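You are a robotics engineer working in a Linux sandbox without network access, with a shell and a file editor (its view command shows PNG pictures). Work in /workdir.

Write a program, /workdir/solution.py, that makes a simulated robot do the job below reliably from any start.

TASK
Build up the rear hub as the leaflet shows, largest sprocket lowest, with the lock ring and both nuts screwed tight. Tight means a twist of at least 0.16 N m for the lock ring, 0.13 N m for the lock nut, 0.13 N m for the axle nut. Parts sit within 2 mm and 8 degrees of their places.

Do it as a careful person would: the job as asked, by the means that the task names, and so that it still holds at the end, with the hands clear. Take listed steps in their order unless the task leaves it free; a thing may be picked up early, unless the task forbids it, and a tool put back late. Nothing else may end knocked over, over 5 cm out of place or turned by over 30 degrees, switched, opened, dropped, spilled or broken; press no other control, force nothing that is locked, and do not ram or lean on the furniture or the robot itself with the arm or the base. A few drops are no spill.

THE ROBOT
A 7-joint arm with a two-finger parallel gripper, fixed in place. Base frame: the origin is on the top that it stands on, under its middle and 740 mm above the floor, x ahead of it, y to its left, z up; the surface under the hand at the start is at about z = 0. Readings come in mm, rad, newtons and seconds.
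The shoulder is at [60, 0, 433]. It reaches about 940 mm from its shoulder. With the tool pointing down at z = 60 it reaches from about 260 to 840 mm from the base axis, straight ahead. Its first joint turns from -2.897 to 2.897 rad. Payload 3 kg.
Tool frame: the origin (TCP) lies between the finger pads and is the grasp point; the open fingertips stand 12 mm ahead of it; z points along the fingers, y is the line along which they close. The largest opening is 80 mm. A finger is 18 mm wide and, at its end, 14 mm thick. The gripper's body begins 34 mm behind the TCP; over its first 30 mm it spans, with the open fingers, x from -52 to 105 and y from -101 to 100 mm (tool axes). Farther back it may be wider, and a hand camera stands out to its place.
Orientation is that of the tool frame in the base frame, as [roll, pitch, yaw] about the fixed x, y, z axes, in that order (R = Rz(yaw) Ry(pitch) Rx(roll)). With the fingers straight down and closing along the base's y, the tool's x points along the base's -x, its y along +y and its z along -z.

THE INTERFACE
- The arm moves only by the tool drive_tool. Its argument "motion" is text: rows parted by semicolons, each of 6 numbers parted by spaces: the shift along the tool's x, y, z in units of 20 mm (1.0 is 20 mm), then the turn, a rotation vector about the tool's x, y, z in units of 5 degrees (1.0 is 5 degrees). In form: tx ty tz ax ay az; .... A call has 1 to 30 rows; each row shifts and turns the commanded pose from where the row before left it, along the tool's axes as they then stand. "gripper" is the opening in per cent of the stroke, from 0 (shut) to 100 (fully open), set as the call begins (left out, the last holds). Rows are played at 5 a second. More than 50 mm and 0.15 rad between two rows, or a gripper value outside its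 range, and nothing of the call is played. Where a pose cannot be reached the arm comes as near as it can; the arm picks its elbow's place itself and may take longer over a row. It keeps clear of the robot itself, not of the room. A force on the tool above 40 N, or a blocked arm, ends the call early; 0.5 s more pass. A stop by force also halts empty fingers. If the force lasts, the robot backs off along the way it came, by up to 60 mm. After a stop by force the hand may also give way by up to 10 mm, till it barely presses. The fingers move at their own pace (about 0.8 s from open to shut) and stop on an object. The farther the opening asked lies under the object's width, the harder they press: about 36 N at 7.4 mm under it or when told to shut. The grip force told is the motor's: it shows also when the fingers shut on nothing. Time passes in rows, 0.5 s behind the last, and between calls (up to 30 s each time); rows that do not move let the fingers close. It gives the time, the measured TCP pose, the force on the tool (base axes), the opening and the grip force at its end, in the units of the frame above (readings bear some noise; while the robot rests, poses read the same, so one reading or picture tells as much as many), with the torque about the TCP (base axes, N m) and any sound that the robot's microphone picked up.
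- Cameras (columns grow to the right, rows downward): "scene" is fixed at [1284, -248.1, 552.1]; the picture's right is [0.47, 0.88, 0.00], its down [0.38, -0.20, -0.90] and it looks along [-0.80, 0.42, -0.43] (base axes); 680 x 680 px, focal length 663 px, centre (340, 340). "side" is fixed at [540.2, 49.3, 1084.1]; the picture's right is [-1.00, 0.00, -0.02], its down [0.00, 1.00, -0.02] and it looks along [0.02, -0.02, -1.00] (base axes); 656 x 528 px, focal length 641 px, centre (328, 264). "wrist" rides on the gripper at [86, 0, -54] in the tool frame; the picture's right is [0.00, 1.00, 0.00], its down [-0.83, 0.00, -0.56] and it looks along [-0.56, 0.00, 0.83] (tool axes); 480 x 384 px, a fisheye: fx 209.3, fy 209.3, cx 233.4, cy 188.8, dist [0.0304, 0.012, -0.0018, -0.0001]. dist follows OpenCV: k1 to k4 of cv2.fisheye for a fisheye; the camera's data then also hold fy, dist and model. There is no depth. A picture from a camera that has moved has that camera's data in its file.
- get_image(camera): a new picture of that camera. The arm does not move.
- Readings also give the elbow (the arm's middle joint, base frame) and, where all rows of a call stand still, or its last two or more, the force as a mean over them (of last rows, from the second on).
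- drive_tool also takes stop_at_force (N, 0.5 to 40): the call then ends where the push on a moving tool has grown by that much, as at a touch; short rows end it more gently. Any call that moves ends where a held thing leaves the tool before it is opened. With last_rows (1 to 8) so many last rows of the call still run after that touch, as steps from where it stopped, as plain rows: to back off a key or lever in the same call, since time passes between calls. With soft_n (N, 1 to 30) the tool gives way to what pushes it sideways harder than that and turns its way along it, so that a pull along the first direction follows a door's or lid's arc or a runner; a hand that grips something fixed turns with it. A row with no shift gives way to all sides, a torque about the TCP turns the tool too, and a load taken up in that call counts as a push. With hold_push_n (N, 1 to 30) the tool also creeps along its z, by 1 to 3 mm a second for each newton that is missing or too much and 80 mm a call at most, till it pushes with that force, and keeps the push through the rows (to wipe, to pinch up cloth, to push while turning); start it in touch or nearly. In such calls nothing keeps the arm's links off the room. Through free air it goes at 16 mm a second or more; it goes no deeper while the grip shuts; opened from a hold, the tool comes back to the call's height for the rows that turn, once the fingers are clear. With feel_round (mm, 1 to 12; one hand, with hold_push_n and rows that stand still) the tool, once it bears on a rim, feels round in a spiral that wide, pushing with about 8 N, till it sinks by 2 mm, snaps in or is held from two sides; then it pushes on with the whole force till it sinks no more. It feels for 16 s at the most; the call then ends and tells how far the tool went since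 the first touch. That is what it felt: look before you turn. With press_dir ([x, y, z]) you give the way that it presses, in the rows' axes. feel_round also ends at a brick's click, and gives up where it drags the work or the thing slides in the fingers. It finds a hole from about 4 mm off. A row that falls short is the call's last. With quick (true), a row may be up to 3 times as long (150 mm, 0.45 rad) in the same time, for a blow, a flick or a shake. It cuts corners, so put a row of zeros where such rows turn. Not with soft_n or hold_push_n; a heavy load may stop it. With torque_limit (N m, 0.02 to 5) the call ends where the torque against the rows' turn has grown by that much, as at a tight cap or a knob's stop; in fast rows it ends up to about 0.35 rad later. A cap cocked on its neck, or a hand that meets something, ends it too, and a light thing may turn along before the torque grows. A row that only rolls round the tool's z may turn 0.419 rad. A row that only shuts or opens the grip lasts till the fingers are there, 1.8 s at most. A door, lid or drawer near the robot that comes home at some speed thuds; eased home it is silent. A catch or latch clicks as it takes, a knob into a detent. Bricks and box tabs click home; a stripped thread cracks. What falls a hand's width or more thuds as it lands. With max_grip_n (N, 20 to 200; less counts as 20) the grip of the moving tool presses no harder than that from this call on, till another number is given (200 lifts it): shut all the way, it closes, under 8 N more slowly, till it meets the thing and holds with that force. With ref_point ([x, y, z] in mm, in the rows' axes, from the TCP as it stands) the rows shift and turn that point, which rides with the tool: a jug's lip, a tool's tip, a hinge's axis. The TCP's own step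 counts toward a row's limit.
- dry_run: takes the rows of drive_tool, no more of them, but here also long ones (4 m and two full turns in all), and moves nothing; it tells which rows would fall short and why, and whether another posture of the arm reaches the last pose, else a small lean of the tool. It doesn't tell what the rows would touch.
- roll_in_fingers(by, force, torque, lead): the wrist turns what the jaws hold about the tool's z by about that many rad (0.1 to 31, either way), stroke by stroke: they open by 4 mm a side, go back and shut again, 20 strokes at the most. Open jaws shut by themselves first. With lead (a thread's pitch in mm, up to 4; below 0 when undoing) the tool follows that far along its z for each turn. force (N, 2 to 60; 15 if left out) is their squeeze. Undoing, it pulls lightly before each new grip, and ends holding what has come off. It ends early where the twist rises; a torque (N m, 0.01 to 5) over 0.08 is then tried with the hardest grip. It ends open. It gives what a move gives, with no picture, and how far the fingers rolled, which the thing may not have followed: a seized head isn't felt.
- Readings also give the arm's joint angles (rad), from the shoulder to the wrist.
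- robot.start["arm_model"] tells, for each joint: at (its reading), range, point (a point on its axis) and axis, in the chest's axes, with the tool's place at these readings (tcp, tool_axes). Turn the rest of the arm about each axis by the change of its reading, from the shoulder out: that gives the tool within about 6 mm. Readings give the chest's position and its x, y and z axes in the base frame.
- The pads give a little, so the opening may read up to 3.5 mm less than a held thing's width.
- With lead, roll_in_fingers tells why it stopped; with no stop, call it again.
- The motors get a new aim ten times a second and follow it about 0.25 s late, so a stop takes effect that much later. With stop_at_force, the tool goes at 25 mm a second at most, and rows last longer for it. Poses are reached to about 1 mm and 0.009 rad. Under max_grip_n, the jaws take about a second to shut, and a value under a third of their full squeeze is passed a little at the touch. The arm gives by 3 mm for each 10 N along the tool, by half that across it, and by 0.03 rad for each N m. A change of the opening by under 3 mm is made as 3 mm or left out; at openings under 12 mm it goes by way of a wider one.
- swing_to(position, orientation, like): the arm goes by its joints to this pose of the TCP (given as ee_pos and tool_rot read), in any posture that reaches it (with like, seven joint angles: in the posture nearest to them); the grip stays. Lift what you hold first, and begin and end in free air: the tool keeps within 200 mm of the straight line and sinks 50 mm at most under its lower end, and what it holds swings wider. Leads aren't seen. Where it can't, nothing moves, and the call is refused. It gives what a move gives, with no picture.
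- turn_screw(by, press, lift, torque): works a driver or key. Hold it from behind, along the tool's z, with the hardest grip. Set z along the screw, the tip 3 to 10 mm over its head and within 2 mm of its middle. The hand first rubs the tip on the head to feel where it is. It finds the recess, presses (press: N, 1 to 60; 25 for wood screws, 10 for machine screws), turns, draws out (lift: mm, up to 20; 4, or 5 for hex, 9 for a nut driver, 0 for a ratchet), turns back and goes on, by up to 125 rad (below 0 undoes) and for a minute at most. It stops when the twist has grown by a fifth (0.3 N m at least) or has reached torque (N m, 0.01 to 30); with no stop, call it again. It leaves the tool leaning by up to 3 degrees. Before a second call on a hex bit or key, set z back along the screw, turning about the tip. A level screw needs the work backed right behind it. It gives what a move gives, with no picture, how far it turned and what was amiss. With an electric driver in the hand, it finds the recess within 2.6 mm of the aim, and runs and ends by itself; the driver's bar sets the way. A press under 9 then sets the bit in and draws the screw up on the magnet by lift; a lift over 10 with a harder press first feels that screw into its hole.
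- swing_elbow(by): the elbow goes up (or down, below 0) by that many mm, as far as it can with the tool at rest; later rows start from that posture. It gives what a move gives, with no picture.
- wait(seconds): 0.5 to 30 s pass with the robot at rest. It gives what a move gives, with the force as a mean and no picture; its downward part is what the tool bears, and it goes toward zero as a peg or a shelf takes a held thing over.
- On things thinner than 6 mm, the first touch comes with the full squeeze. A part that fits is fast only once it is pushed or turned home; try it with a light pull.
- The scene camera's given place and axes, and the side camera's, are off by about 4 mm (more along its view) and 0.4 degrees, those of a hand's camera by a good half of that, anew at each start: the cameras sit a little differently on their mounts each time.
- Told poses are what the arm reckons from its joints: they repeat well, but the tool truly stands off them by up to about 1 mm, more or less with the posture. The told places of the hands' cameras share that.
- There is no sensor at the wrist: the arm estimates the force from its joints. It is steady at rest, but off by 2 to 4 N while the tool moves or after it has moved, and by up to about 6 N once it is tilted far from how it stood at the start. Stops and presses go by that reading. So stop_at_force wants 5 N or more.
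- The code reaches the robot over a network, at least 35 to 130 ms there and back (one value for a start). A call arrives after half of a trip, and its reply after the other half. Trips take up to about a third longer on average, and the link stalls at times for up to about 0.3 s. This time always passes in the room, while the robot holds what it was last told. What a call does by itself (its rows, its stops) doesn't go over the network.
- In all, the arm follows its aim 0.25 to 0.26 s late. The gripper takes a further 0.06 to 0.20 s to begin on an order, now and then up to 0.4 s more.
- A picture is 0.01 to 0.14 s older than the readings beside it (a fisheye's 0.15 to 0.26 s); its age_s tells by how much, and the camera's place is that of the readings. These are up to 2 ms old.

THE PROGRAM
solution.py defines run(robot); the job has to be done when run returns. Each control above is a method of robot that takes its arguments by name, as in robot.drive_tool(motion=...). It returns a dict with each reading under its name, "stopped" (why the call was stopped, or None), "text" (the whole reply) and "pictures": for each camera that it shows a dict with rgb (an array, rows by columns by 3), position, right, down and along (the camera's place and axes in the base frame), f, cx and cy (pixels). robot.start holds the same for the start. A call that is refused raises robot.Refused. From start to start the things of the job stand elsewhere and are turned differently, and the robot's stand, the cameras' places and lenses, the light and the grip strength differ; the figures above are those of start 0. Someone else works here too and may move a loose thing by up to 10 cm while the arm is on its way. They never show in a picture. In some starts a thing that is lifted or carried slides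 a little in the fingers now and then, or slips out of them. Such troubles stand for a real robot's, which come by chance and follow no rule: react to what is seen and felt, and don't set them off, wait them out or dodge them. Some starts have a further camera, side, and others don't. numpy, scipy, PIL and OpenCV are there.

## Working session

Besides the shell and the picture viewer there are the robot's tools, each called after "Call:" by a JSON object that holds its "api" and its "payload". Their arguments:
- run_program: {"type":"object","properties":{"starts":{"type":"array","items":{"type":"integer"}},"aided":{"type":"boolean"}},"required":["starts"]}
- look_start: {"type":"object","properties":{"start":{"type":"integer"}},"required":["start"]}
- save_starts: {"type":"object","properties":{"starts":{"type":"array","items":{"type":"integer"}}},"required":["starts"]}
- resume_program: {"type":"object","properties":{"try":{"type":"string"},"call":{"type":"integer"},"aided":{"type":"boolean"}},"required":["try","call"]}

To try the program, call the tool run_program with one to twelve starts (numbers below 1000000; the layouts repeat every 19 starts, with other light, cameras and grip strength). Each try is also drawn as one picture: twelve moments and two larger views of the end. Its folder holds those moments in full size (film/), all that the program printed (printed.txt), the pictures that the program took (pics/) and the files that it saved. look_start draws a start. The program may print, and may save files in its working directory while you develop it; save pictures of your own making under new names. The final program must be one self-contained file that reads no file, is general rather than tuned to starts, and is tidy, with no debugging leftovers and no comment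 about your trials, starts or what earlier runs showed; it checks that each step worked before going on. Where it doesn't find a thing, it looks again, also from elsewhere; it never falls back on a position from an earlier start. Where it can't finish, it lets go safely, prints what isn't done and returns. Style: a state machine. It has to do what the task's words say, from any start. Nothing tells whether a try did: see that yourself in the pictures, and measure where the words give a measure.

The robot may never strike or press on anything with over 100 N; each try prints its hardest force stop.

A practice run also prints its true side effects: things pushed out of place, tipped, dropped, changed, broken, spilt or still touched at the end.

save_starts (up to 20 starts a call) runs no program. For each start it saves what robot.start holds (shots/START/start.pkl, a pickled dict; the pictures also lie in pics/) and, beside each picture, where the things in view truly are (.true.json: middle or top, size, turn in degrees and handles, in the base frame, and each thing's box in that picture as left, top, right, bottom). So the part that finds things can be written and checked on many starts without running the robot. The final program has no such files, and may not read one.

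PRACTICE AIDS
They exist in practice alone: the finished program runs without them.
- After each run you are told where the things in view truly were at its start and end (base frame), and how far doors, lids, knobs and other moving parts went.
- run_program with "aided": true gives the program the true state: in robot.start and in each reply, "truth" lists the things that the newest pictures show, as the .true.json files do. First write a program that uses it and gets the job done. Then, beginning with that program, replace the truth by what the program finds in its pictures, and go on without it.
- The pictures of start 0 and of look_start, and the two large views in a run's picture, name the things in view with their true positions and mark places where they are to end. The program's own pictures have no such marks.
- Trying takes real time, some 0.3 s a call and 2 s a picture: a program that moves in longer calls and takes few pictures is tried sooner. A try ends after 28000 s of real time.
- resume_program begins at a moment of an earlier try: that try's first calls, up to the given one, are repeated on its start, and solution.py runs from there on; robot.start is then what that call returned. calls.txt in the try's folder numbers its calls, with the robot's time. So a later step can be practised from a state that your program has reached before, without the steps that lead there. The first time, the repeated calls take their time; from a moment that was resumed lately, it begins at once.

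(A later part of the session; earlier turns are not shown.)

View /workdir/runs/020_start64/film.png

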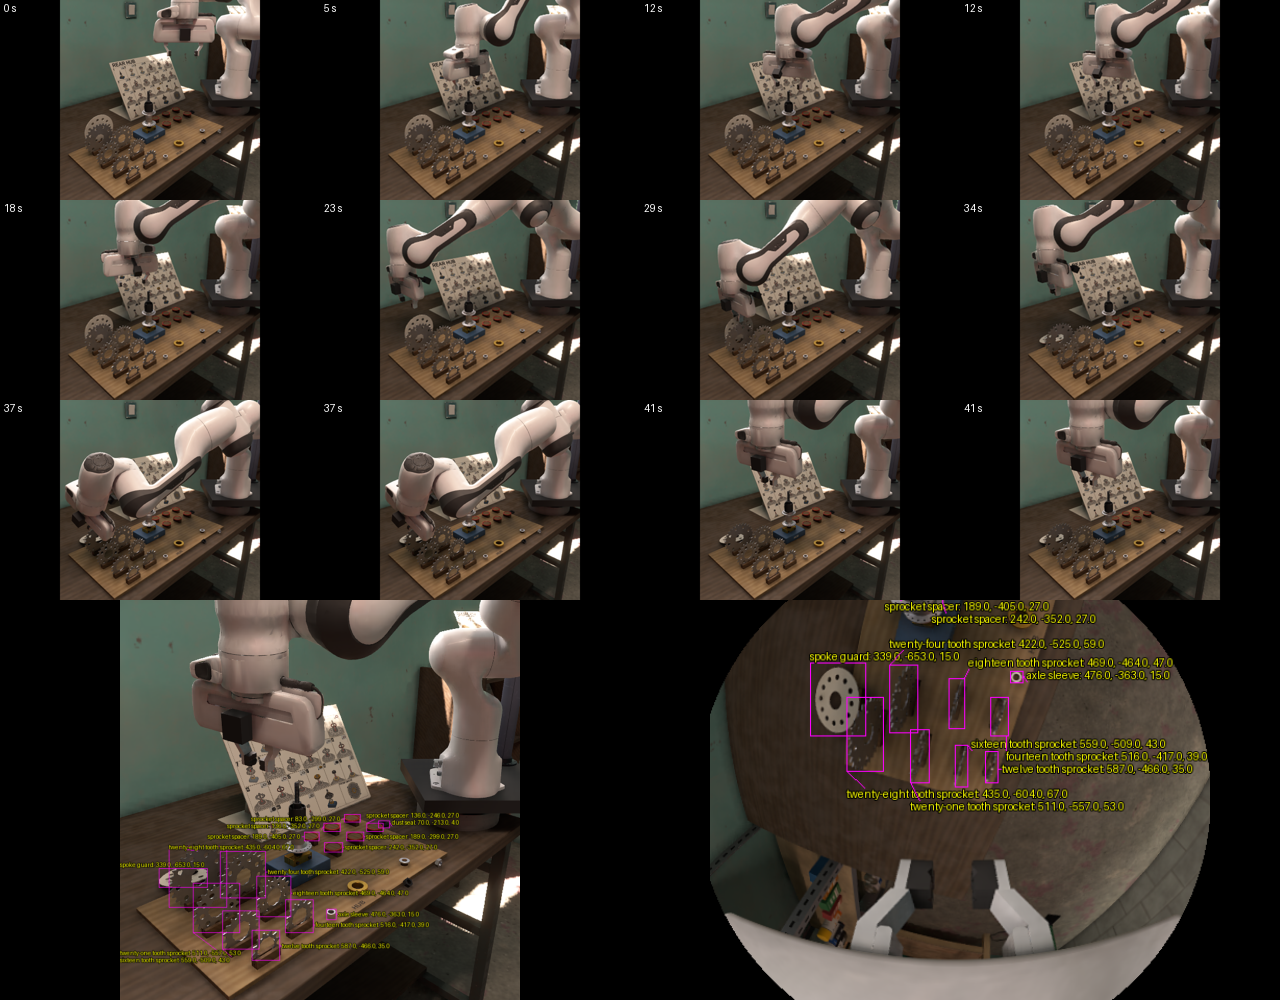

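```bash
cd /workdir; grep -n "TROUBLE\|REFUSED" runs/020_start{57,58,61,63,65,75}/log.txt | cut -c10-220; echo; n=$(grep -n "== fetch axle nut" runs/020_start58/log.txt | head -1 | cut -d: -f1); tail -n +$n runs/020_start58/log.txt | grep -v "settle\|   other\| flat \|  pic\|roll_in" | head -50 | cut -c1-230
```

```text
start57/log.txt:117: 206.0 c140 REFUSED swing_to it found no way there; nothing moved q [ 1.72  0.72 -0.86  2.65 -1.65  1.05  1.63] like [ 1.85 -0.48 -1.17  2.89 -2.07  1.79  0.99] 
start57/log.txt:259: 450.4 c298 REFUSED swing_to it found no way there; nothing moved q [-1.9   0.17  1.55  2.81  0.36  1.07 -2.4 ] like [-0.9  -0.4   0.87  2.58  0.47  1.48 -2.28] 
start57/log.txt:260: 451.8 c299 REFUSED swing_to it found no way there; nothing moved q [-2.37  0.41  1.97  2.83  0.15  1.18 -2.15] like [-1.21 -0.31  1.27  2.57  0.16  1.23 -1.77] 
start58/log.txt:552: 998.8 c558 REFUSED drive_tool row 1 steps farther than a row can; nothing moved q [ 1.02  1.12 -0.97  1.84  1.2   0.91 -2.3 ] like 0 
start58/log.txt:553: 998.8 c558 TROUBLE row 1 steps farther than a row can; nothing moved 
start58/log.txt:570:1029.9 c576 REFUSED drive_tool row 1 steps farther than a row can; nothing moved q [ 0.75  0.88 -0.64  1.88  0.83  0.67 -2.4 ] like 0 
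start58/log.txt:571:1029.9 c576 TROUBLE row 1 steps farther than a row can; nothing moved 
start58/log.txt:588:1058.2 c592 REFUSED drive_tool row 1 steps farther than a row can; nothing moved q [ 0.78  0.9  -0.68  1.88  0.87  0.69 -2.42] like 0 
start58/log.txt:589:1058.2 c592 TROUBLE row 1 steps farther than a row can; nothing moved 
start58/log.txt:606:1089.5 c609 REFUSED drive_tool row 1 steps farther than a row can; nothing moved q [ 0.72  0.86 -0.61  1.88  0.79  0.66 -2.38] like 0 
start58/log.txt:607:1089.5 c609 TROUBLE row 1 steps farther than a row can; nothing moved 
start58/log.txt:631:1126.9 c634 TROUBLE the arm was stopped: stopped in row 2: the held thing left the tool; the commanded pose is now the measured one 
start58/log.txt:944:3006.8 c880 TROUBLE the axle nut does not go home 
start58/log.txt:954:3018.0 c890 TROUBLE the axle nut does not go home 
start58/log.txt:965:3027.7 c899 TROUBLE the axle nut does not go home 
start58/log.txt:975:3038.0 c908 TROUBLE the axle nut does not go home 
start58/log.txt:985:3047.5 c917 TROUBLE the axle nut does not go home 
start58/log.txt:995:3057.3 c926 TROUBLE the axle nut does not go home 
start58/log.txt:1005:3066.8 c935 TROUBLE the axle nut does not go home 
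start61/log.txt:331: 544.1 c367 TROUBLE the arm was stopped: stopped in row 3: the held thing left the tool; the commanded pose is now the measured one 
start61/log.txt:577:1031.1 c595 TROUBLE the arm was stopped: the held thing left the tool; the commanded pose is now the measured one 
start61/log.txt:621:1106.7 c637 TROUBLE the dust seal does not go home 
start63/log.txt:508: 893.6 c527 REFUSED drive_tool row 1 steps farther than a row can; nothing moved q [ 0.42  0.66 -0.81  2.77  0.57  0.51 -1.83] like 0 
start63/log.txt:509: 893.6 c527 TROUBLE row 1 steps farther than a row can; nothing moved 
start63/log.txt:525: 922.3 c540 REFUSED drive_tool row 1 steps farther than a row can; nothing moved q [-1.    0.37  0.16  2.74 -0.82  0.62  0.9 ] like 0 
start63/log.txt:526: 922.3 c540 TROUBLE row 1 steps farther than a row can; nothing moved 
start63/log.txt:542: 951.0 c554 REFUSED drive_tool row 1 steps farther than a row can; nothing moved q [ 0.72  0.95 -0.95  2.72  1.04  0.76 -0.4 ] like 0 
start63/log.txt:543: 951.0 c554 TROUBLE row 1 steps farther than a row can; nothing moved 
start63/log.txt:559: 975.2 c567 REFUSED drive_tool row 1 steps farther than a row can; nothing moved q [ 0.78  0.91 -1.    2.85  1.51  0.7   0.56] like 0 
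start63/log.txt:560: 975.2 c567 TROUBLE row 1 steps farther than a row can; nothing moved 
start63/log.txt:576:1001.5 c580 TROUBLE the arm was stopped: stopped in row 2: the force on the tool passed its limit at 40 N (the readings are from after the stop); the commanded pose is now the measured one 
start65/log.txt:367: 585.9 c415 TROUBLE the arm was stopped: stopped in row 5: the held thing left the tool; the commanded pose is now the measured one 
start65/log.txt:567:1046.0 c616 TROUBLE the arm was stopped: stopped in row 4: the held thing left the tool; the commanded pose is now the measured one 
start65/log.txt:590:1075.2 c634 REFUSED swing_to it found no way there; nothing moved q [-1.94  0.66  0.74  2.71 -1.79  0.43 -0.56] like [-2.23  0.24  1.14  2.92 -1.1   0.24 -1.06] 
start75/log.txt:236: 398.7 c274 TROUBLE the 18 tooth sprocket is not in the hand 
start75/log.txt:296: 494.2 c335 REFUSED swing_to it found no way there; nothing moved q [-1.89  0.17  1.53  2.81  0.36  1.06 -2.39] like [-0.88 -0.37  0.84  2.58  0.44  1.46 -2.25] 
start75/log.txt:297: 495.5 c336 REFUSED swing_to it found no way there; nothing moved q [-2.38  0.41  1.97  2.83  0.14  1.18 -2.15] like [-1.19 -0.3   1.24  2.55  0.14  1.23 -1.75] 
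start75/log.txt:717:1416.6 c725 REFUSED drive_tool row 1 steps farther than a row can; nothing moved q [ 0.47  0.77 -0.43  1.94  0.58  0.56 -1.88] like 0 
start75/log.txt:718:1416.6 c725 TROUBLE row 1 steps farther than a row can; nothing moved 

1433.9 c736 == fetch axle nut real 2202 cpu 253 
1433.9 c736 == take_upright axle nut real 2202 cpu 253 
1443.9 c744 axle nut x[-0.15 -0.18 -0.26  0.   -0.   -0.26] err[0.11 0.1  0.15 0.01 0.01 1.41] score 0.80 sup 122  #234
1448.2 c747 gripped 16.50 24.70 [-0.4  -0.09  9.52] 
1449.7 c748 == carry axle nut real 2218 cpu 253 
1449.7 c748 == onto_axle axle nut real 2218 cpu 253 
1456.6 c754 hub x[0.77 0.19 0.03 0.38] err[0.16 0.21 0.4  0.31] score 0.55 sup 57  #235
1456.6 c754 held x[ 0.02  0.08  0.05  0.02 -0.28 -0.04  0.01] err[0.28 0.15 0.23 0.81 0.84 1.57 0.01] score 0.83 sup 77 [-0.38  0.08  9.57]  #236
1456.6 c754 wide x[ 0.12  0.08 -0.03  0.03 -0.35  0.01  0.01] err[1.06 0.15 0.81 0.81 0.93 1.57 0.02] score 0.83 sup 76 [-0.28  0.08  9.49]  #237
1456.6 c754 == slide_on axle nut real 2226 cpu 254 
1464.3 c759     drive_tool stopped in row 8: the force on the tool changed by as much as was asked; the commanded pose now lies on the row's line, as far along as the tool got []  
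1466.5 c759 pushed True [  0.17   0.3  207.6 ] entry 214.20 seat 201.50 [-0.2, 0.1, -0.2] 16.50 
1467.7 c760 == screw_down axle nut real 2239 cpu 255 
1527.5 c762 rolled 14.99  height 207.60 tcp [ -0.13  -0.23 213.57] 
1578.9 c764 rolled 14.99  height 205.21 tcp [ -0.12   0.27 211.77] 
1619.3 c766 rolled 7.75 the force on the tool passed its limit at 40 N (the readings are from after the stop); the commanded pose is now the measured one height 202.82 tcp [ -0.13  -0.33 210.67] 
1632.1 c768 rolled 0.04 the twist at the wrist rose to the torque asked for height 201.59 tcp [ -0.13  -0.33 210.57] 
1648.1 c770 rolled 0.59  height 201.58 tcp [ -0.13  -0.13 210.47] 
1718.8 c772 rolled 11.75  height 201.49 tcp [  0.48   0.67 210.77] 
1776.7 c774 rolled 7.26 the twist at the wrist rose to the torque asked for height 199.62 tcp [  0.17  -0.13 210.57] 
1784.9 c776 rolled 0.59  height 198.47 tcp [  0.17  -0.03 211.57] 
1845.7 c778 rolled 3.47 the twist at the wrist rose to the torque asked for height 198.37 tcp [ -0.03  -0.73 210.37] 
1845.7 c778 == check_on_axle axle nut real 3399 cpu 255 
1847.8 c781 hub x[ 0.65  0.17  0.06 -0.24] err[0.23 0.45 0.35 0.41] score 0.55 sup 22  #238
1847.8 c781 on axle (np.float64(0.5612367649609387), np.float64(201.24741379339275)) [0.56 0.53 0.42 0.47 0.37 0.43 0.24 0.23 0.19 0.24 0.23 0.19 0.24 0.17 0.2  0.14 0.15 0.18] 
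1847.8 c781 == screw_down axle nut real 3403 cpu 257 
1906.2 c783 rolled 6.41 the twist at the wrist rose to the torque asked for height 201.25 tcp [ -0.47  -0.2  210.54] 
1914.4 c785 rolled 0.59  height 200.23 tcp [ -0.08  -0.7  211.34] 
1985.3 c787 rolled 5.83 the twist at the wrist rose to the torque asked for height 200.13 tcp [ -0.47  -0.3  210.34] 
1997.1 c791 rolled 0.59  height 199.21 tcp [  0.53   0.09 210.54] 
2021.3 c793 rolled 1.41 the twist at the wrist rose to the torque asked for height 199.11 tcp [ -0.67   0.3  210.84] 
2036.5 c795 rolled 0.59  height 198.89 tcp [ -0.67  -0.3  210.74] 
2082.4 c799 rolled 2.44 the twist at the wrist rose to the torque asked for height 198.79 tcp [ -0.47  -0.2  210.34] 
2095.7 c804 rolled 0.59  height 198.40 tcp [ -0.28  -0.7  211.44] 
2138.6 c806 rolled 2.09 the twist at the wrist rose to the torque asked for height 198.31 tcp [ -1.17  -0.1  210.74] 
2138.6 c806 == check_on_axle axle nut real 4249 cpu 258 
2141.0 c809 hub x[-0.54  0.08  0.22 -1.06] err[0.2  0.27 0.28 0.32] score 0.68 sup 60  #239
2141.0 c809 on axle (np.float64(0.6177248489121685), np.float64(201.40540939428627)) [0.62 0.27 0.62 0.58 0.31 0.59 0.19 0.09 0.17 0.18 0.1  0.17 0.15 0.14 0.13 0.14 0.16 0.15] 
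2141.0 c809 == screw_down axle nut real 4253 cpu 259 
2201.9 c811 rolled 8.45 the twist at the wrist rose to the torque asked for height 201.41 tcp [ -0.42  -0.69 212.08] 
2209.8 c813 rolled 0.59  height 200.06 tcp [  0.28  -0.28 211.08] 
2244.5 c817 rolled 1.41 the twist at the wrist rose to the torque asked for height 199.97 tcp [  0.08  -0.58 210.68] 
2259.5 c819 rolled 0.59  height 199.74 tcp [  0.08  -0.28 211.88] 
2338.9 c821 rolled 14.99  height 199.65 tcp [  0.18  -0.58 210.68] 
2354.6 c824 rolled 0.21 the twist at the wrist rose to the torque asked for height 197.26 tcp [ -0.23   0.02 212.08] 
2362.5 c826 rolled 0.59  height 197.23 tcp [  0.27   0.32 210.78] 
2433.3 c828 rolled 5.13 the twist at the wrist rose to the torque asked for height 197.13 tcp [ -0.12  -0.38 209.98] 
2441.2 c830 rolled 0.59  height 196.32 tcp [  0.08  -0.28 212.08] 
2441.2 c830 == check_on_axle axle nut real 5208 cpu 260 
2443.4 c833 hub x[ 0.07 -0.22  0.04 -0.22] err[0.26 0.42 0.32 0.44] score 0.60 sup 30  #240
```

```bash
cd /workdir; grep -n "roll_in" runs/020_start58/log.txt | sed -n 1,16p | cut -c1-420; echo; for s in 57 61 63 65 75; do echo "$s $(grep gripped runs/020_start$s/log.txt | head -1 | awk '{print $5}') $(grep ' rolled .*height' runs/020_start$s/log.txt | awk '{printf "%s%s ", $4, ($5=="the"?"*":"")}')"; done; grep -h "\[.*\(sound\|hear\)" runs/020_*/log.txt | cut -c1-250 | head
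```

```text
486: 780.8 c494     roll_in_fingers  [] t: 834.8 
489: 836.6 c496     roll_in_fingers the twist at the wrist rose to the torque asked for [] t: 871.6 
492: 873.4 c498     roll_in_fingers the twist at the wrist rose to the torque asked for [] t: 885.9 
701:1220.0 c698     roll_in_fingers  [] t: 1270.5 
706:1275.9 c702     roll_in_fingers  [] t: 1333.7 
709:1335.5 c704     roll_in_fingers the twist at the wrist rose to the torque asked for [] t: 1379.3 
712:1381.1 c706     roll_in_fingers the twist at the wrist rose to the torque asked for [] t: 1392.8 
771:1469.5 c762     roll_in_fingers  [] t: 1527.5 
774:1529.3 c764     roll_in_fingers  [] t: 1578.9 
777:1580.7 c766     roll_in_fingers the force on the tool passed its limit at 40 N (the readings are from after the stop); the commanded pose is now the measured one [] t: 1619.3 
780:1621.1 c768     roll_in_fingers the twist at the wrist rose to the torque asked for [] t: 1632.1 
783:1633.9 c770     roll_in_fingers  [] t: 1648.1 
786:1649.9 c772     roll_in_fingers  [] t: 1718.8 
789:1720.6 c774     roll_in_fingers the twist at the wrist rose to the torque asked for [] t: 1776.7 
792:1778.5 c776     roll_in_fingers  [] t: 1784.9 
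795:1786.7 c778     roll_in_fingers the twist at the wrist rose to the torque asked for [] t: 1845.7 

57 41.90 14.99 3.58* 0.02* 14.99 14.99 9.51* 0.02* 14.99 14.99 7.75* 0.04* 
61 22.50 14.99 3.67* 0.02* 14.99 14.99 7.89* 0.04* 14.99 14.99 7.50* 0.02* 
63 43.70 14.99 3.40* 0.04* 14.99 14.99 7.84* 0.02* 14.99 14.99 7.84* 0.02* 
65 35.90 14.99 3.40* 0.02* 14.99 14.99 7.37* 0.04* 14.99 14.99 7.52* 0.04* 
75 29.00 14.99 3.56* 0.02* 14.99 14.99 7.84* 0.04* 14.99 14.99 7.16* 0.59 0.04* 0.04* 
1029.3 c595     swing_to the held thing left the tool; the commanded pose is now the measured one ['heard: thud']  
```

```bash
cd /workdir; f() { grep -v "settle\|   other\| flat " runs/020_start$1/log.txt | awk -v a=$2 -v b=$3 '$1>=a && $1<=b' | cut -c1-200; echo; }; f 63 985 1040; f 61 530 580; f 65 575 610
```

```text
1000.5 c580     drive_tool stopped in row 2: the force on the tool passed its limit at 40 N (the readings are from after the stop); the commanded pose is now the measured one []  
1001.5 c580 TROUBLE the arm was stopped: stopped in row 2: the force on the tool passed its limit at 40 N (the readings are from after the stop); the commanded pose is now the measured one 
1001.5 c580 == recover axle sleeve real 1380 cpu 195 
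1004.9 c583 == locate axle sleeve real 1381 cpu 195 
1004.9 c583 == search axle sleeve real 1381 cpu 195 
1011.1 c585   pic 119 wrist TRUE-guess [-311.96 -104.96 -173.96] z 8 yaw -92 (guess -179.9) tilt 90 db [ 0.23  0.37 -0.57] 
1013.2 c587   pic 120 wrist TRUE-guess [-311.96 -104.96 -173.96] z 8 yaw -92 (guess -179.9) tilt 90 db [-0.08  0.07 -0.44] 
1013.2 c587 FOUND axle sleeve 0.61 
1013.2 c587 == search axle sleeve real 1393 cpu 202 
1013.2 c587 == fetch axle sleeve real 1393 cpu 202 
1013.2 c587 == take_upright axle sleeve real 1393 cpu 202 
1013.2 c587 == take_slanted axle sleeve real 1394 cpu 202 
1035.9 c596   pic 121 wrist TRUE-guess [-0.8   0.54  0.49] z 8 yaw -92 (guess -0.5) tilt 90 db [ 0.11 -0.12 -0.11] 
1037.7 c598   pic 122 wrist TRUE-guess [-0.8   0.54  0.49] z 8 yaw -92 (guess -0.5) tilt 90 db [ 0.06 -0.32 -0.23] 
1037.7 c598 axle sleeve x[-0.37  0.43 -1.52 -1.34  6.93 -0.  ] err[0.16 0.12 0.09 0.84 0.72 0.01] score 0.58 sup 104  #179

 534.0 c361   pic 65 wrist TRUE-guess [-1.33 -0.56 -0.13] z 39 yaw 135 (guess 134.9) tilt 90 db [ 0.17 -0.18  0.09] 
 534.0 c361 14 tooth sprocket x[ 0.29 -0.32  0.29 -0.56 -0.3  -0.08] err[0.06 0.13 0.25 0.57 0.45 0.18] score 0.58 sup 228  #87
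 542.9 c366 gripped 59.20 22.60 [-5.14 -0.22  3.87] 
 542.9 c367     drive_tool stopped in row 3: the held thing left the tool; the commanded pose is now the measured one []  
 544.1 c367 TROUBLE the arm was stopped: stopped in row 3: the held thing left the tool; the commanded pose is now the measured one 
 544.1 c367 == recover 14 tooth sprocket real 713 cpu 50 
 548.0 c370 == locate 14 tooth sprocket real 716 cpu 50 
 550.5 c372   pic 66 wrist TRUE-guess [-2.33  0.44 -0.13] z 39 yaw 135 (guess 134.9) tilt 90 db [-0.01  0.04  0.22] 
 550.5 c372 14 tooth sprocket x[ 1.54  1.63  0.94  0.27 -0.3  -9.84] err[0.17 0.92 0.61 0.46 0.45 0.52] score 0.49 sup 133  #88
 550.5 c372 == fetch 14 tooth sprocket real 720 cpu 51 
 550.5 c372 == take_cog 14 tooth sprocket real 720 cpu 51 
 553.7 c375   pic 67 wrist TRUE-guess [-2.01 -1.21 -1.88] z 39 yaw 135 (guess 134.7) tilt 90 db [-0.11 -0.05  0.4 ] 
 553.7 c375 14 tooth sprocket x[ 0.02 -2.18 -0.47 -0.44  0.16 -0.39] err[0.06 0.14 0.26 0.56 0.46 0.19] score 0.58 sup 229  #89
 562.6 c380 gripped 59.20 22.60 [-5.46  0.64  4.11] 
 563.8 c381 == thread_ring 14 tooth sprocket real 733 cpu 52 
 573.3 c388   pic 68 wrist TRUE-guess [-0.63 -0.96 -1.62] z 221 yaw 175 (guess 174.2) tilt 0 db [-0.39 -0.46 -0.04] 
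 574.7 c390   pic 69 wrist TRUE-guess [-1.33 -0.46 -1.12] z 222 yaw 175 (guess 174.2) tilt 0 db [-0.29 -0.36 -0.04] 
 574.7 c390 held x[-0.13 -0.03  0.25 -2.06  1.25  0.85] err[0.05 0.04 0.15 0.65 0.74 0.12] score 0.54 sup 539  #90
 574.7 c390 hub x[ 0.47 -2.56  0.63 -0.04] err[0.1  0.13 0.31 0.47] score 0.42 sup 130  #91
 574.7 c390 hub x[ 0.51 -2.65  0.54 -0.61] err[0.1  0.13 0.32 1.33] score 0.41 sup 127  #92
 577.2 c392   pic 70 wrist TRUE-guess [-0.72 -0.67 -2.11] z 167 yaw 174 (guess 174.4) tilt 2 db [-0.33 -0.46  0.26] 
 577.2 c392 held x[ 0.02  0.03 -0.65  0.65 -1.42  0.08] err[0.06 0.05 0.2  0.83 0.97 0.14] score 0.62 sup 308  #93
 577.2 c392 hub x[-0.27  0.04  0.81 -0.08] err[0.06 0.08 0.28 0.46] score 0.41 sup 197  #94
 577.2 c392 hub x[-0.28  0.04  0.81 -1.03] err[0.06 0.08 0.28 0.96] score 0.41 sup 198  #95

 582.4 c412   pic 76 wrist TRUE-guess [-0.53 -0.44 -0.02] z 222 yaw 176 (guess 174.0) tilt 2 db [-0.15 -0.31  0.19] 
 583.7 c414   pic 77 wrist TRUE-guess [-0.13 -0.04 -0.52] z 222 yaw 176 (guess 174.0) tilt 2 db [ 0.25 -0.51 -0.01] 
 583.7 c414 held x[ 0.09 -0.19  1.1   1.04  0.08  1.39] err[0.04 0.04 0.2  0.54 0.61 0.11] score 0.53 sup 532  #105
 583.7 c414 hub x[ 0.45 -0.57  0.06 -0.  ] err[0.11 0.17 0.34 0.5 ] score 0.45 sup 110  #106
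 583.7 c415     drive_tool stopped in row 5: the held thing left the tool; the commanded pose is now the measured one []  
 585.9 c415 TROUBLE the arm was stopped: stopped in row 5: the held thing left the tool; the commanded pose is now the measured one 
 585.9 c415 == recover 12 tooth sprocket real 643 cpu 58 
 588.2 c417 == locate 12 tooth sprocket real 652 cpu 58 
 591.3 c419   pic 78 wrist TRUE-guess [-0.79 -1.59 -0.66] z 159 yaw 176 (guess 134.1) tilt 0 db [ 0.08 -0.05  0.15] 
 591.3 c419 hub x[-0.21  0.22  0.53  0.15] err[0.13 0.26 0.35 0.44] score 0.46 sup 90  #107
 591.3 c419 seat x[ 0.05  0.31 -0.19 -0.57 -0.19  1.57] err[0.14 0.27 0.54 0.72 0.72 0.35] score 0.57 sup 120 [0.57 0.57]  #108
 591.3 c419 == check_seat 12 tooth sprocket real 656 cpu 59 
 591.3 c420   pic 79 wrist TRUE-guess [-0.78 -1.29 -1.13] z 159 yaw 176 (guess 134.2) tilt 0 db [-0.02 -0.15  0.05] 
 591.3 c420 hub x[-0.2   0.59  0.37  0.17] err[0.15 0.32 0.36 0.45] score 0.45 sup 63  #109
 591.3 c420 seat x[-0.05  0.08 -0.35 -0.26 -0.31  1.38] err[0.14 0.27 0.54 0.73 0.71 0.35] score 0.59 sup 122 [0.59 0.58]  #110
 591.3 c420 == count_in 12 tooth sprocket real 657 cpu 60 
 591.3 c420 == next_part 12 tooth sprocket real 657 cpu 60 
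 591.3 c420 == fetch lock ring real 657 cpu 60 
 591.3 c420 == search lock ring real 657 cpu 60 
 591.3 c420 == scan lock ring real 657 cpu 60 
 597.4 c424   pic 80 wrist  db [0.23 0.04 0.18] 
 600.1 c426   pic 81 wrist  db [ 0.14 -0.25 -0.03] 
 602.0 c428   pic 82 wrist  db [ 0.27 -0.03  0.17] 
 608.2 c434   pic 83 wrist  db [ 0.   -0.23  0.27] 
```

```bash
cd /workdir; f() { grep -v "settle\|   other\| flat \|  pic\|== search\|== fetch" runs/020_start$1/log.txt | awk -v a=$2 -v b=$3 '$1>=a && $1<=b' | cut -c1-190; echo; }; f 58 1105 1150; f 61 1015 1135; f 65 1030 1065; f 63 975 1001
```

```text
1115.8 c627 dust seal x[ 0.05  0.18  0.36 -0.    0.    0.  ] err[0.33 0.13 0.43 0.01 0.01 0.01] score 0.58 sup 126  #213
1120.7 c630 gripped 26.10 5.10 [ 0.15  0.32 11.2 ] 
1122.1 c631 == carry dust seal real 1568 cpu 241 
1122.1 c631 == onto_axle dust seal real 1568 cpu 241 
1125.8 c634     drive_tool stopped in row 2: the held thing left the tool; the commanded pose is now the measured one []  
1126.9 c634 TROUBLE the arm was stopped: stopped in row 2: the held thing left the tool; the commanded pose is now the measured one 
1126.9 c634 == recover dust seal real 1573 cpu 241 
1128.7 c636 == carry dust seal real 1575 cpu 241 
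1128.7 c636 == onto_axle dust seal real 1575 cpu 241 
1131.5 c640 hub x[0.15 0.01 0.07 0.01] err[0.13 0.14 0.37 0.26] score 0.41 sup 86  #214
1131.5 c640 hub x[0.15 0.01 0.07 0.01] err[0.13 0.14 0.37 0.3 ] score 0.41 sup 86  #215
1131.5 c640 held x[ 0.01 -0.3   0.15 -0.16  0.26 -0.   -0.01] err[0.29 0.28 0.29 0.93 1.27 0.01 0.02] score 0.10 sup 15 [ 0.17 -0.3  11.34]  #216
1131.5 c640 wide x[-0.18 -0.41 -4.92  0.29  1.68 -0.    0.03] err[1.08 0.23 0.79 0.81 1.43 0.01 0.02] score 0.17 sup 24 [-0.03 -0.41  6.28]  #217
1131.5 c640 == slide_on dust seal real 1579 cpu 242 
1139.8 c645     drive_tool stopped in row 29: the force on the tool changed by as much as was asked; the commanded pose now lies on the row's line, as far along as the tool got []  
1146.2 c645 pushed True [  0.37   0.52 176.34] entry 212.60 seat 170.90 [-0.3, 0.0, 1.5] 24.30 
1147.5 c646 == check_on_axle dust seal real 1591 cpu 242 
1149.9 c649 hub x[ 0.19 -0.03  0.2  -0.15] err[0.15 0.37 0.32 0.37] score 0.59 sup 42  #218
1149.9 c649 on axle (np.float64(0.6897397930827922), np.float64(170.1830446972872)) [0.69 0.61 0.33 0.15 0.13 0.12 0.11 0.08 0.07 0.04 0.08 0.1  0.1  0.11 0.1  0.09 0.08] 
1149.9 c649 == count_in dust seal real 1594 cpu 243 
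1149.9 c649 == next_part dust seal real 1594 cpu 243 
1149.9 c649 == take_upright axle sleeve real 1594 cpu 243 

1018.1 c587 dust seal x[ 0.   -0.08 -0.09 -0.   -0.    0.  ] err[0.08 0.09 0.12 0.01 0.01 0.01] score 0.68 sup 173  #163
1025.8 c592 gripped 26.30 4.10 [ 0.11 -0.01 11.9 ] 
1027.9 c593 == carry dust seal real 1778 cpu 141 
1027.9 c593 == onto_axle dust seal real 1778 cpu 141 
1029.3 c595     swing_to the held thing left the tool; the commanded pose is now the measured one ['heard: thud']  
1031.1 c595 TROUBLE the arm was stopped: the held thing left the tool; the commanded pose is now the measured one 
1031.1 c595 == recover dust seal real 1783 cpu 142 
1032.1 c596 == carry dust seal real 1784 cpu 142 
1032.1 c596 == onto_axle dust seal real 1784 cpu 142 
1037.6 c602 hub x[-0.22  0.43 -0.01  0.24] err[0.1  0.12 0.27 0.27] score 0.53 sup 111  #164
1037.6 c602 held x[ 0.06  0.07  0.58 -0.05  1.39  0.   -0.02] err[0.29 0.36 0.31 0.94 1.31 0.01 0.02] score 0.07 sup 11 [ 0.16  0.07 12.48]  #165
1037.6 c602 wide x[-0.33 -0.02 -4.82 -0.02  1.43  0.    0.02] err[1.09 0.34 0.79 0.93 1.76 0.01 0.02] score 0.11 sup 16 [-0.23 -0.02  7.08]  #166
1037.6 c602 == slide_on dust seal real 1788 cpu 143 
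1052.8 c608 pushed False [ -0.49  -0.06 169.41] entry 212.60 seat 170.90 [1.3, 1.4, 2.2] 24.80 
1054.0 c609 == check_on_axle dust seal real 1801 cpu 143 
1056.3 c612 hub x[-0.02  0.38  0.37 -0.02] err[0.15 0.38 0.32 0.39] score 0.62 sup 43  #167
1056.3 c612 on axle (np.float64(0.3280943953257917), np.float64(172.96131772892642)) [0.33 0.28 0.24 0.16 0.14 0.05 0.04 0.03 0.03 0.03 0.04 0.03 0.04 0.05 0.09 0.09 0.05] 
1056.3 c612 == press_down_axle dust seal real 1808 cpu 144 
1072.0 c618 == check_on_axle dust seal real 1813 cpu 144 
1074.5 c621 hub x[ 0.06 -0.14  0.36  0.01] err[0.15 0.38 0.32 0.39] score 0.60 sup 42  #168
1074.5 c621 on axle (np.float64(0.32986318255885844), np.float64(173.04109135052346)) [0.33 0.28 0.23 0.16 0.12 0.04 0.02 0.02 0.03 0.03 0.04 0.03 0.04 0.04 0.1  0.09 0.06] 
1074.5 c621 == press_down_axle dust seal real 1816 cpu 145 
1086.2 c625 == check_on_axle dust seal real 1821 cpu 145 
1088.8 c628 hub x[-0.01 -0.11  0.36 -0.04] err[0.15 0.38 0.31 0.38] score 0.61 sup 43  #169
1088.8 c628 on axle (np.float64(0.33677893631217637), np.float64(173.03252771126031)) [0.34 0.29 0.24 0.15 0.12 0.05 0.04 0.03 0.02 0.04 0.03 0.03 0.04 0.04 0.09 0.09 0.06] 
1088.8 c628 == press_down_axle dust seal real 1824 cpu 147 
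1104.3 c634 == check_on_axle dust seal real 1829 cpu 147 
1106.7 c637 hub x[0.09 0.08 0.42 0.01] err[0.15 0.38 0.31 0.38] score 0.59 sup 42  #170
1106.7 c637 on axle (np.float64(0.33323419033913526), np.float64(173.07994390637583)) [0.33 0.29 0.24 0.15 0.11 0.04 0.04 0.03 0.03 0.04 0.03 0.03 0.04 0.04 0.09 0.09 0.06] 
1106.7 c637 TROUBLE the dust seal does not go home 
1106.7 c637 == recover dust seal real 1832 cpu 148 
1110.0 c639 == locate dust seal real 1834 cpu 148 
1111.3 c641 hub x[ 0.03 -0.17  0.29 -0.02] err[0.14 0.34 0.36 0.43] score 0.49 sup 48  #171
1111.3 c641 on axle (np.float64(0.3270852483803301), np.float64(174.08788234948713)) [0.33 0.28 0.28 0.23 0.14 0.11 0.1  0.09 0.03 0.02 0.02 0.03 0.03 0.03 0.09 0.08 0.1 ] 

1030.3 c606 FOUND axle sleeve 0.73 
1030.3 c606 == take_upright axle sleeve real 1541 cpu 184 
1038.8 c611 axle sleeve x[-0.02  0.1  -0.35  0.    0.   -0.  ] err[0.11 0.1  0.14 0.01 0.01 0.01] score 0.76 sup 116  #162
1044.7 c615 gripped 15.80 36.40 [0.25 0.21 9.77] 
1044.7 c616     drive_tool stopped in row 4: the held thing left the tool; the commanded pose is now the measured one []  
1046.0 c616 TROUBLE the arm was stopped: stopped in row 4: the held thing left the tool; the commanded pose is now the measured one 
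1046.0 c616 == recover axle sleeve real 1553 cpu 186 
1049.3 c619 == locate axle sleeve real 1554 cpu 186 
1053.3 c623 FOUND axle sleeve 0.71 
1053.3 c623 == take_upright axle sleeve real 1564 cpu 193 

 975.2 c567 REFUSED drive_tool row 1 steps farther than a row can; nothing moved q [ 0.78  0.91 -1.    2.85  1.51  0.7   0.56] like 0 
 975.2 c567 TROUBLE row 1 steps farther than a row can; nothing moved 
 975.2 c567 == recover axle sleeve real 1357 cpu 185 
 978.1 c570 == locate axle sleeve real 1358 cpu 185 
 983.4 c574 FOUND axle sleeve 0.58 
 983.4 c574 == take_upright axle sleeve real 1369 cpu 192 
 983.4 c574 == take_slanted axle sleeve real 1369 cpu 192 
1000.5 c580     drive_tool stopped in row 2: the force on the tool passed its limit at 40 N (the readings are from after the stop); the commanded pose is now the measured one []  
```

```bash
cd /workdir && ls && wc -l src/*.py dev/log.py && cat src/10_math.py src/20_camera.py
```

```text
dev
pics
runs
shots
solution.py
src
start0
v
    91 src/10_math.py
    88 src/20_camera.py
   217 src/22_fit.py
   120 src/25_parts.py
    99 src/27_find.py
   238 src/30_arm.py
   187 src/40_motion.py
    76 src/50_grips.py
   846 src/60_job.py
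    94 dev/log.py
  2056 total
import functools
import itertools

import cv2
import numpy as np
from scipy import ndimage, optimize
from scipy.spatial.transform import Rotation

EX, EY, EZ = np.eye(3)
RNG = np.random.default_rng(1)


class Trouble(Exception):
    """A step did not work; the state machine decides what follows."""


# ---------------------------------------------------------------- geometry

def unit(v):
    v = np.asarray(v, float)
    return v / np.maximum(np.linalg.norm(v, axis=-1, keepdims=True), 1e-12)


def turn(axis, degrees):
    return Rotation.from_rotvec(unit(axis) * np.radians(degrees)).as_matrix()


def rotvec(R):
    return Rotation.from_matrix(R).as_rotvec()


def rotmat(v):
    return Rotation.from_rotvec(v).as_matrix()


DOWN = np.diag([-1.0, 1.0, -1.0])


def heading(degrees):
    a = np.radians(degrees)
    return np.stack([np.cos(a), np.sin(a), 0 * a], -1)


def angle_between(a, b):
    return float(np.degrees(np.arccos(np.clip(unit(a) @ unit(b), -1, 1))))


def axes(z, x=None):
    """A rotation with the given z axis and its x axis as near to x as can be."""
    z = unit(z)
    if x is None:
        x = EX if abs(z[0]) < 0.9 else EY
    x = unit(x - z * (z @ x))
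    return np.column_stack([x, np.cross(z, x), z])


def pose(p=(0, 0, 0), R=None):
    T = np.eye(4)
    T[:3, 3] = p
    if R is not None:
        T[:3, :3] = R
    return T


def inverse(T):
    return pose(-T[:3, :3].T @ T[:3, 3], T[:3, :3].T)


def apply(T, points):
    return np.asarray(points, float) @ T[:3, :3].T + T[:3, 3]


def shifted(T, by):
    return pose(T[:3, 3] + by, T[:3, :3])


def between(A, B, share):
    """The pose that lies this share of the way from A to B."""
    spin = rotvec(A[:3, :3].T @ B[:3, :3])
    return pose(A[:3, 3] + share * (B[:3, 3] - A[:3, 3]), A[:3, :3] @ rotmat(spin * share))


def gap(A, B):
    """Distance (mm) and angle (rad) between two poses."""
    return (float(np.linalg.norm(A[:3, 3] - B[:3, 3])),
            float(np.linalg.norm(rotvec(A[:3, :3].T @ B[:3, :3]))))


def circle(radius, z=0.0, count=36):
    return heading(np.arange(count) * 360.0 / count) * radius + EZ * z



# ---------------------------------------------------------------- pictures

OPPONENTS = np.array([[0.33, 0.5, -0.25], [0.33, 0, 0.5], [0.33, -0.5, -0.25]], np.float32)


def camera_pose(data):
    u, _, vt = np.linalg.svd(np.column_stack([data['right'], data['down'], data['along']]))
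    return pose(data['position'], u @ vt)


class Picture:
    """A camera picture with its lens and its pose in the base frame."""

    def __init__(self, data, T=None):
        self.rgb = np.asarray(data['rgb'], np.uint8)
        self.T = camera_pose(data) if T is None else T
        self.f = np.array([data['f'], data.get('fy') or data['f']], float)
        self.centre = np.array([data['cx'], data['cy']], float)
        self.dist = list(data['dist']) if data.get('model') == 'fisheye' else None
        self.tool = None

    @property
    def eye(self):
        return self.T[:3, 3]

    def _bend(self, angle):
        return angle * np.polyval(self.dist[::-1] + [1], angle ** 2)

    def project(self, points):
        X = (np.asarray(points, float) - self.eye) @ self.T[:3, :3]
        if self.dist is None:
            return X[..., :2] / np.maximum(X[..., 2:], 1e-3) * self.f + self.centre
        r = np.linalg.norm(X[..., :2], axis=-1, keepdims=True) + 1e-9
        return X[..., :2] / r * self._bend(np.minimum(np.arctan2(r, X[..., 2:]), 1.6)) * self.f + self.centre

    def rays(self, pixels):
        xy = (np.asarray(pixels, float) - self.centre) / self.f
        r = np.linalg.norm(xy, axis=-1, keepdims=True) + 1e-9
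        if self.dist is None:
            angle = np.arctan(r)
        else:
            table = np.linspace(0, 1.6, 400)
            angle = np.interp(r, self._bend(table), table)
        return np.concatenate([xy / r * np.sin(angle), np.cos(angle)], -1) @ self.T[:3, :3].T

    def at_height(self, pixels, z):
        rays = self.rays(pixels)
        return self.eye + rays * (z - self.eye[2]) / np.minimum(rays[..., 2:], -1e-3)

    def holds(self, pixels, border=4):
        """Whether the pixels lie within the picture and, for a fisheye, within its circle."""
        inside = ((pixels > border) & (pixels < np.array(self.rgb.shape[1::-1]) - border)).all(-1)
        if self.dist is None:
            return inside
        return inside & (np.linalg.norm((pixels - self.centre) / self.f, axis=-1) < 1.12)

    def sample(self, image, pixels):
        maps = np.asarray(pixels, np.float32)
        return cv2.remap(image, maps[..., 0], maps[..., 1], cv2.INTER_CUBIC, borderMode=cv2.BORDER_REPLICATE)

    def gradients(self):
        """Colour gradients along the columns and rows, in units of the picture's grain."""
        image = cv2.GaussianBlur(self.rgb.astype(np.float32), (0, 0), 0.7) @ OPPONENTS
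        both = [cv2.Scharr(image, -1, 1, 0), cv2.Scharr(image, -1, 0, 1)]
        lit = self.rgb.max(2) > 12
        grain = np.percentile(np.hypot(*both)[lit], 35, axis=0) if lit.any() else np.ones(3)
        return [g / np.maximum(grain, 0.35 * grain[0] + 1e-3).astype(np.float32) for g in both]

    def edges_across(self, pixels, normals, reach):
        """Offsets and strengths (0 to 1) of the clearest edges along each normal."""
        keep = 3 + reach // 3
        if not len(pixels):
            return np.zeros((0, keep)), np.zeros((0, keep))
        steps = np.arange(-reach - 0.5, reach + 0.6, 0.5)
        line = pixels[:, None] + normals[:, None] * steps[:, None]
        gx, gy = (self.sample(g, line) for g in self.gradients)
        nx, ny = normals[:, 0, None, None], normals[:, 1, None, None]
        across, along = ((gx * nx + gy * ny) ** 2).sum(2), ((gy * nx - gx * ny) ** 2).sum(2)
        size = np.sqrt(across)
        before, middle, after = size[:, :-2], size[:, 1:-1], size[:, 2:]
        peak = (middle > before) & (middle >= after)
        offsets = steps[1:-1] + 0.25 * (before - after) / np.minimum(before - 2 * middle + after, -1e-6) * peak
        strength = (across / (across + 4 * along + 14))[:, 1:-1] * peak
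        best = np.argsort(-strength, 1)[:, :keep]
        return np.take_along_axis(offsets, best, 1), np.take_along_axis(strength, best, 1)
```

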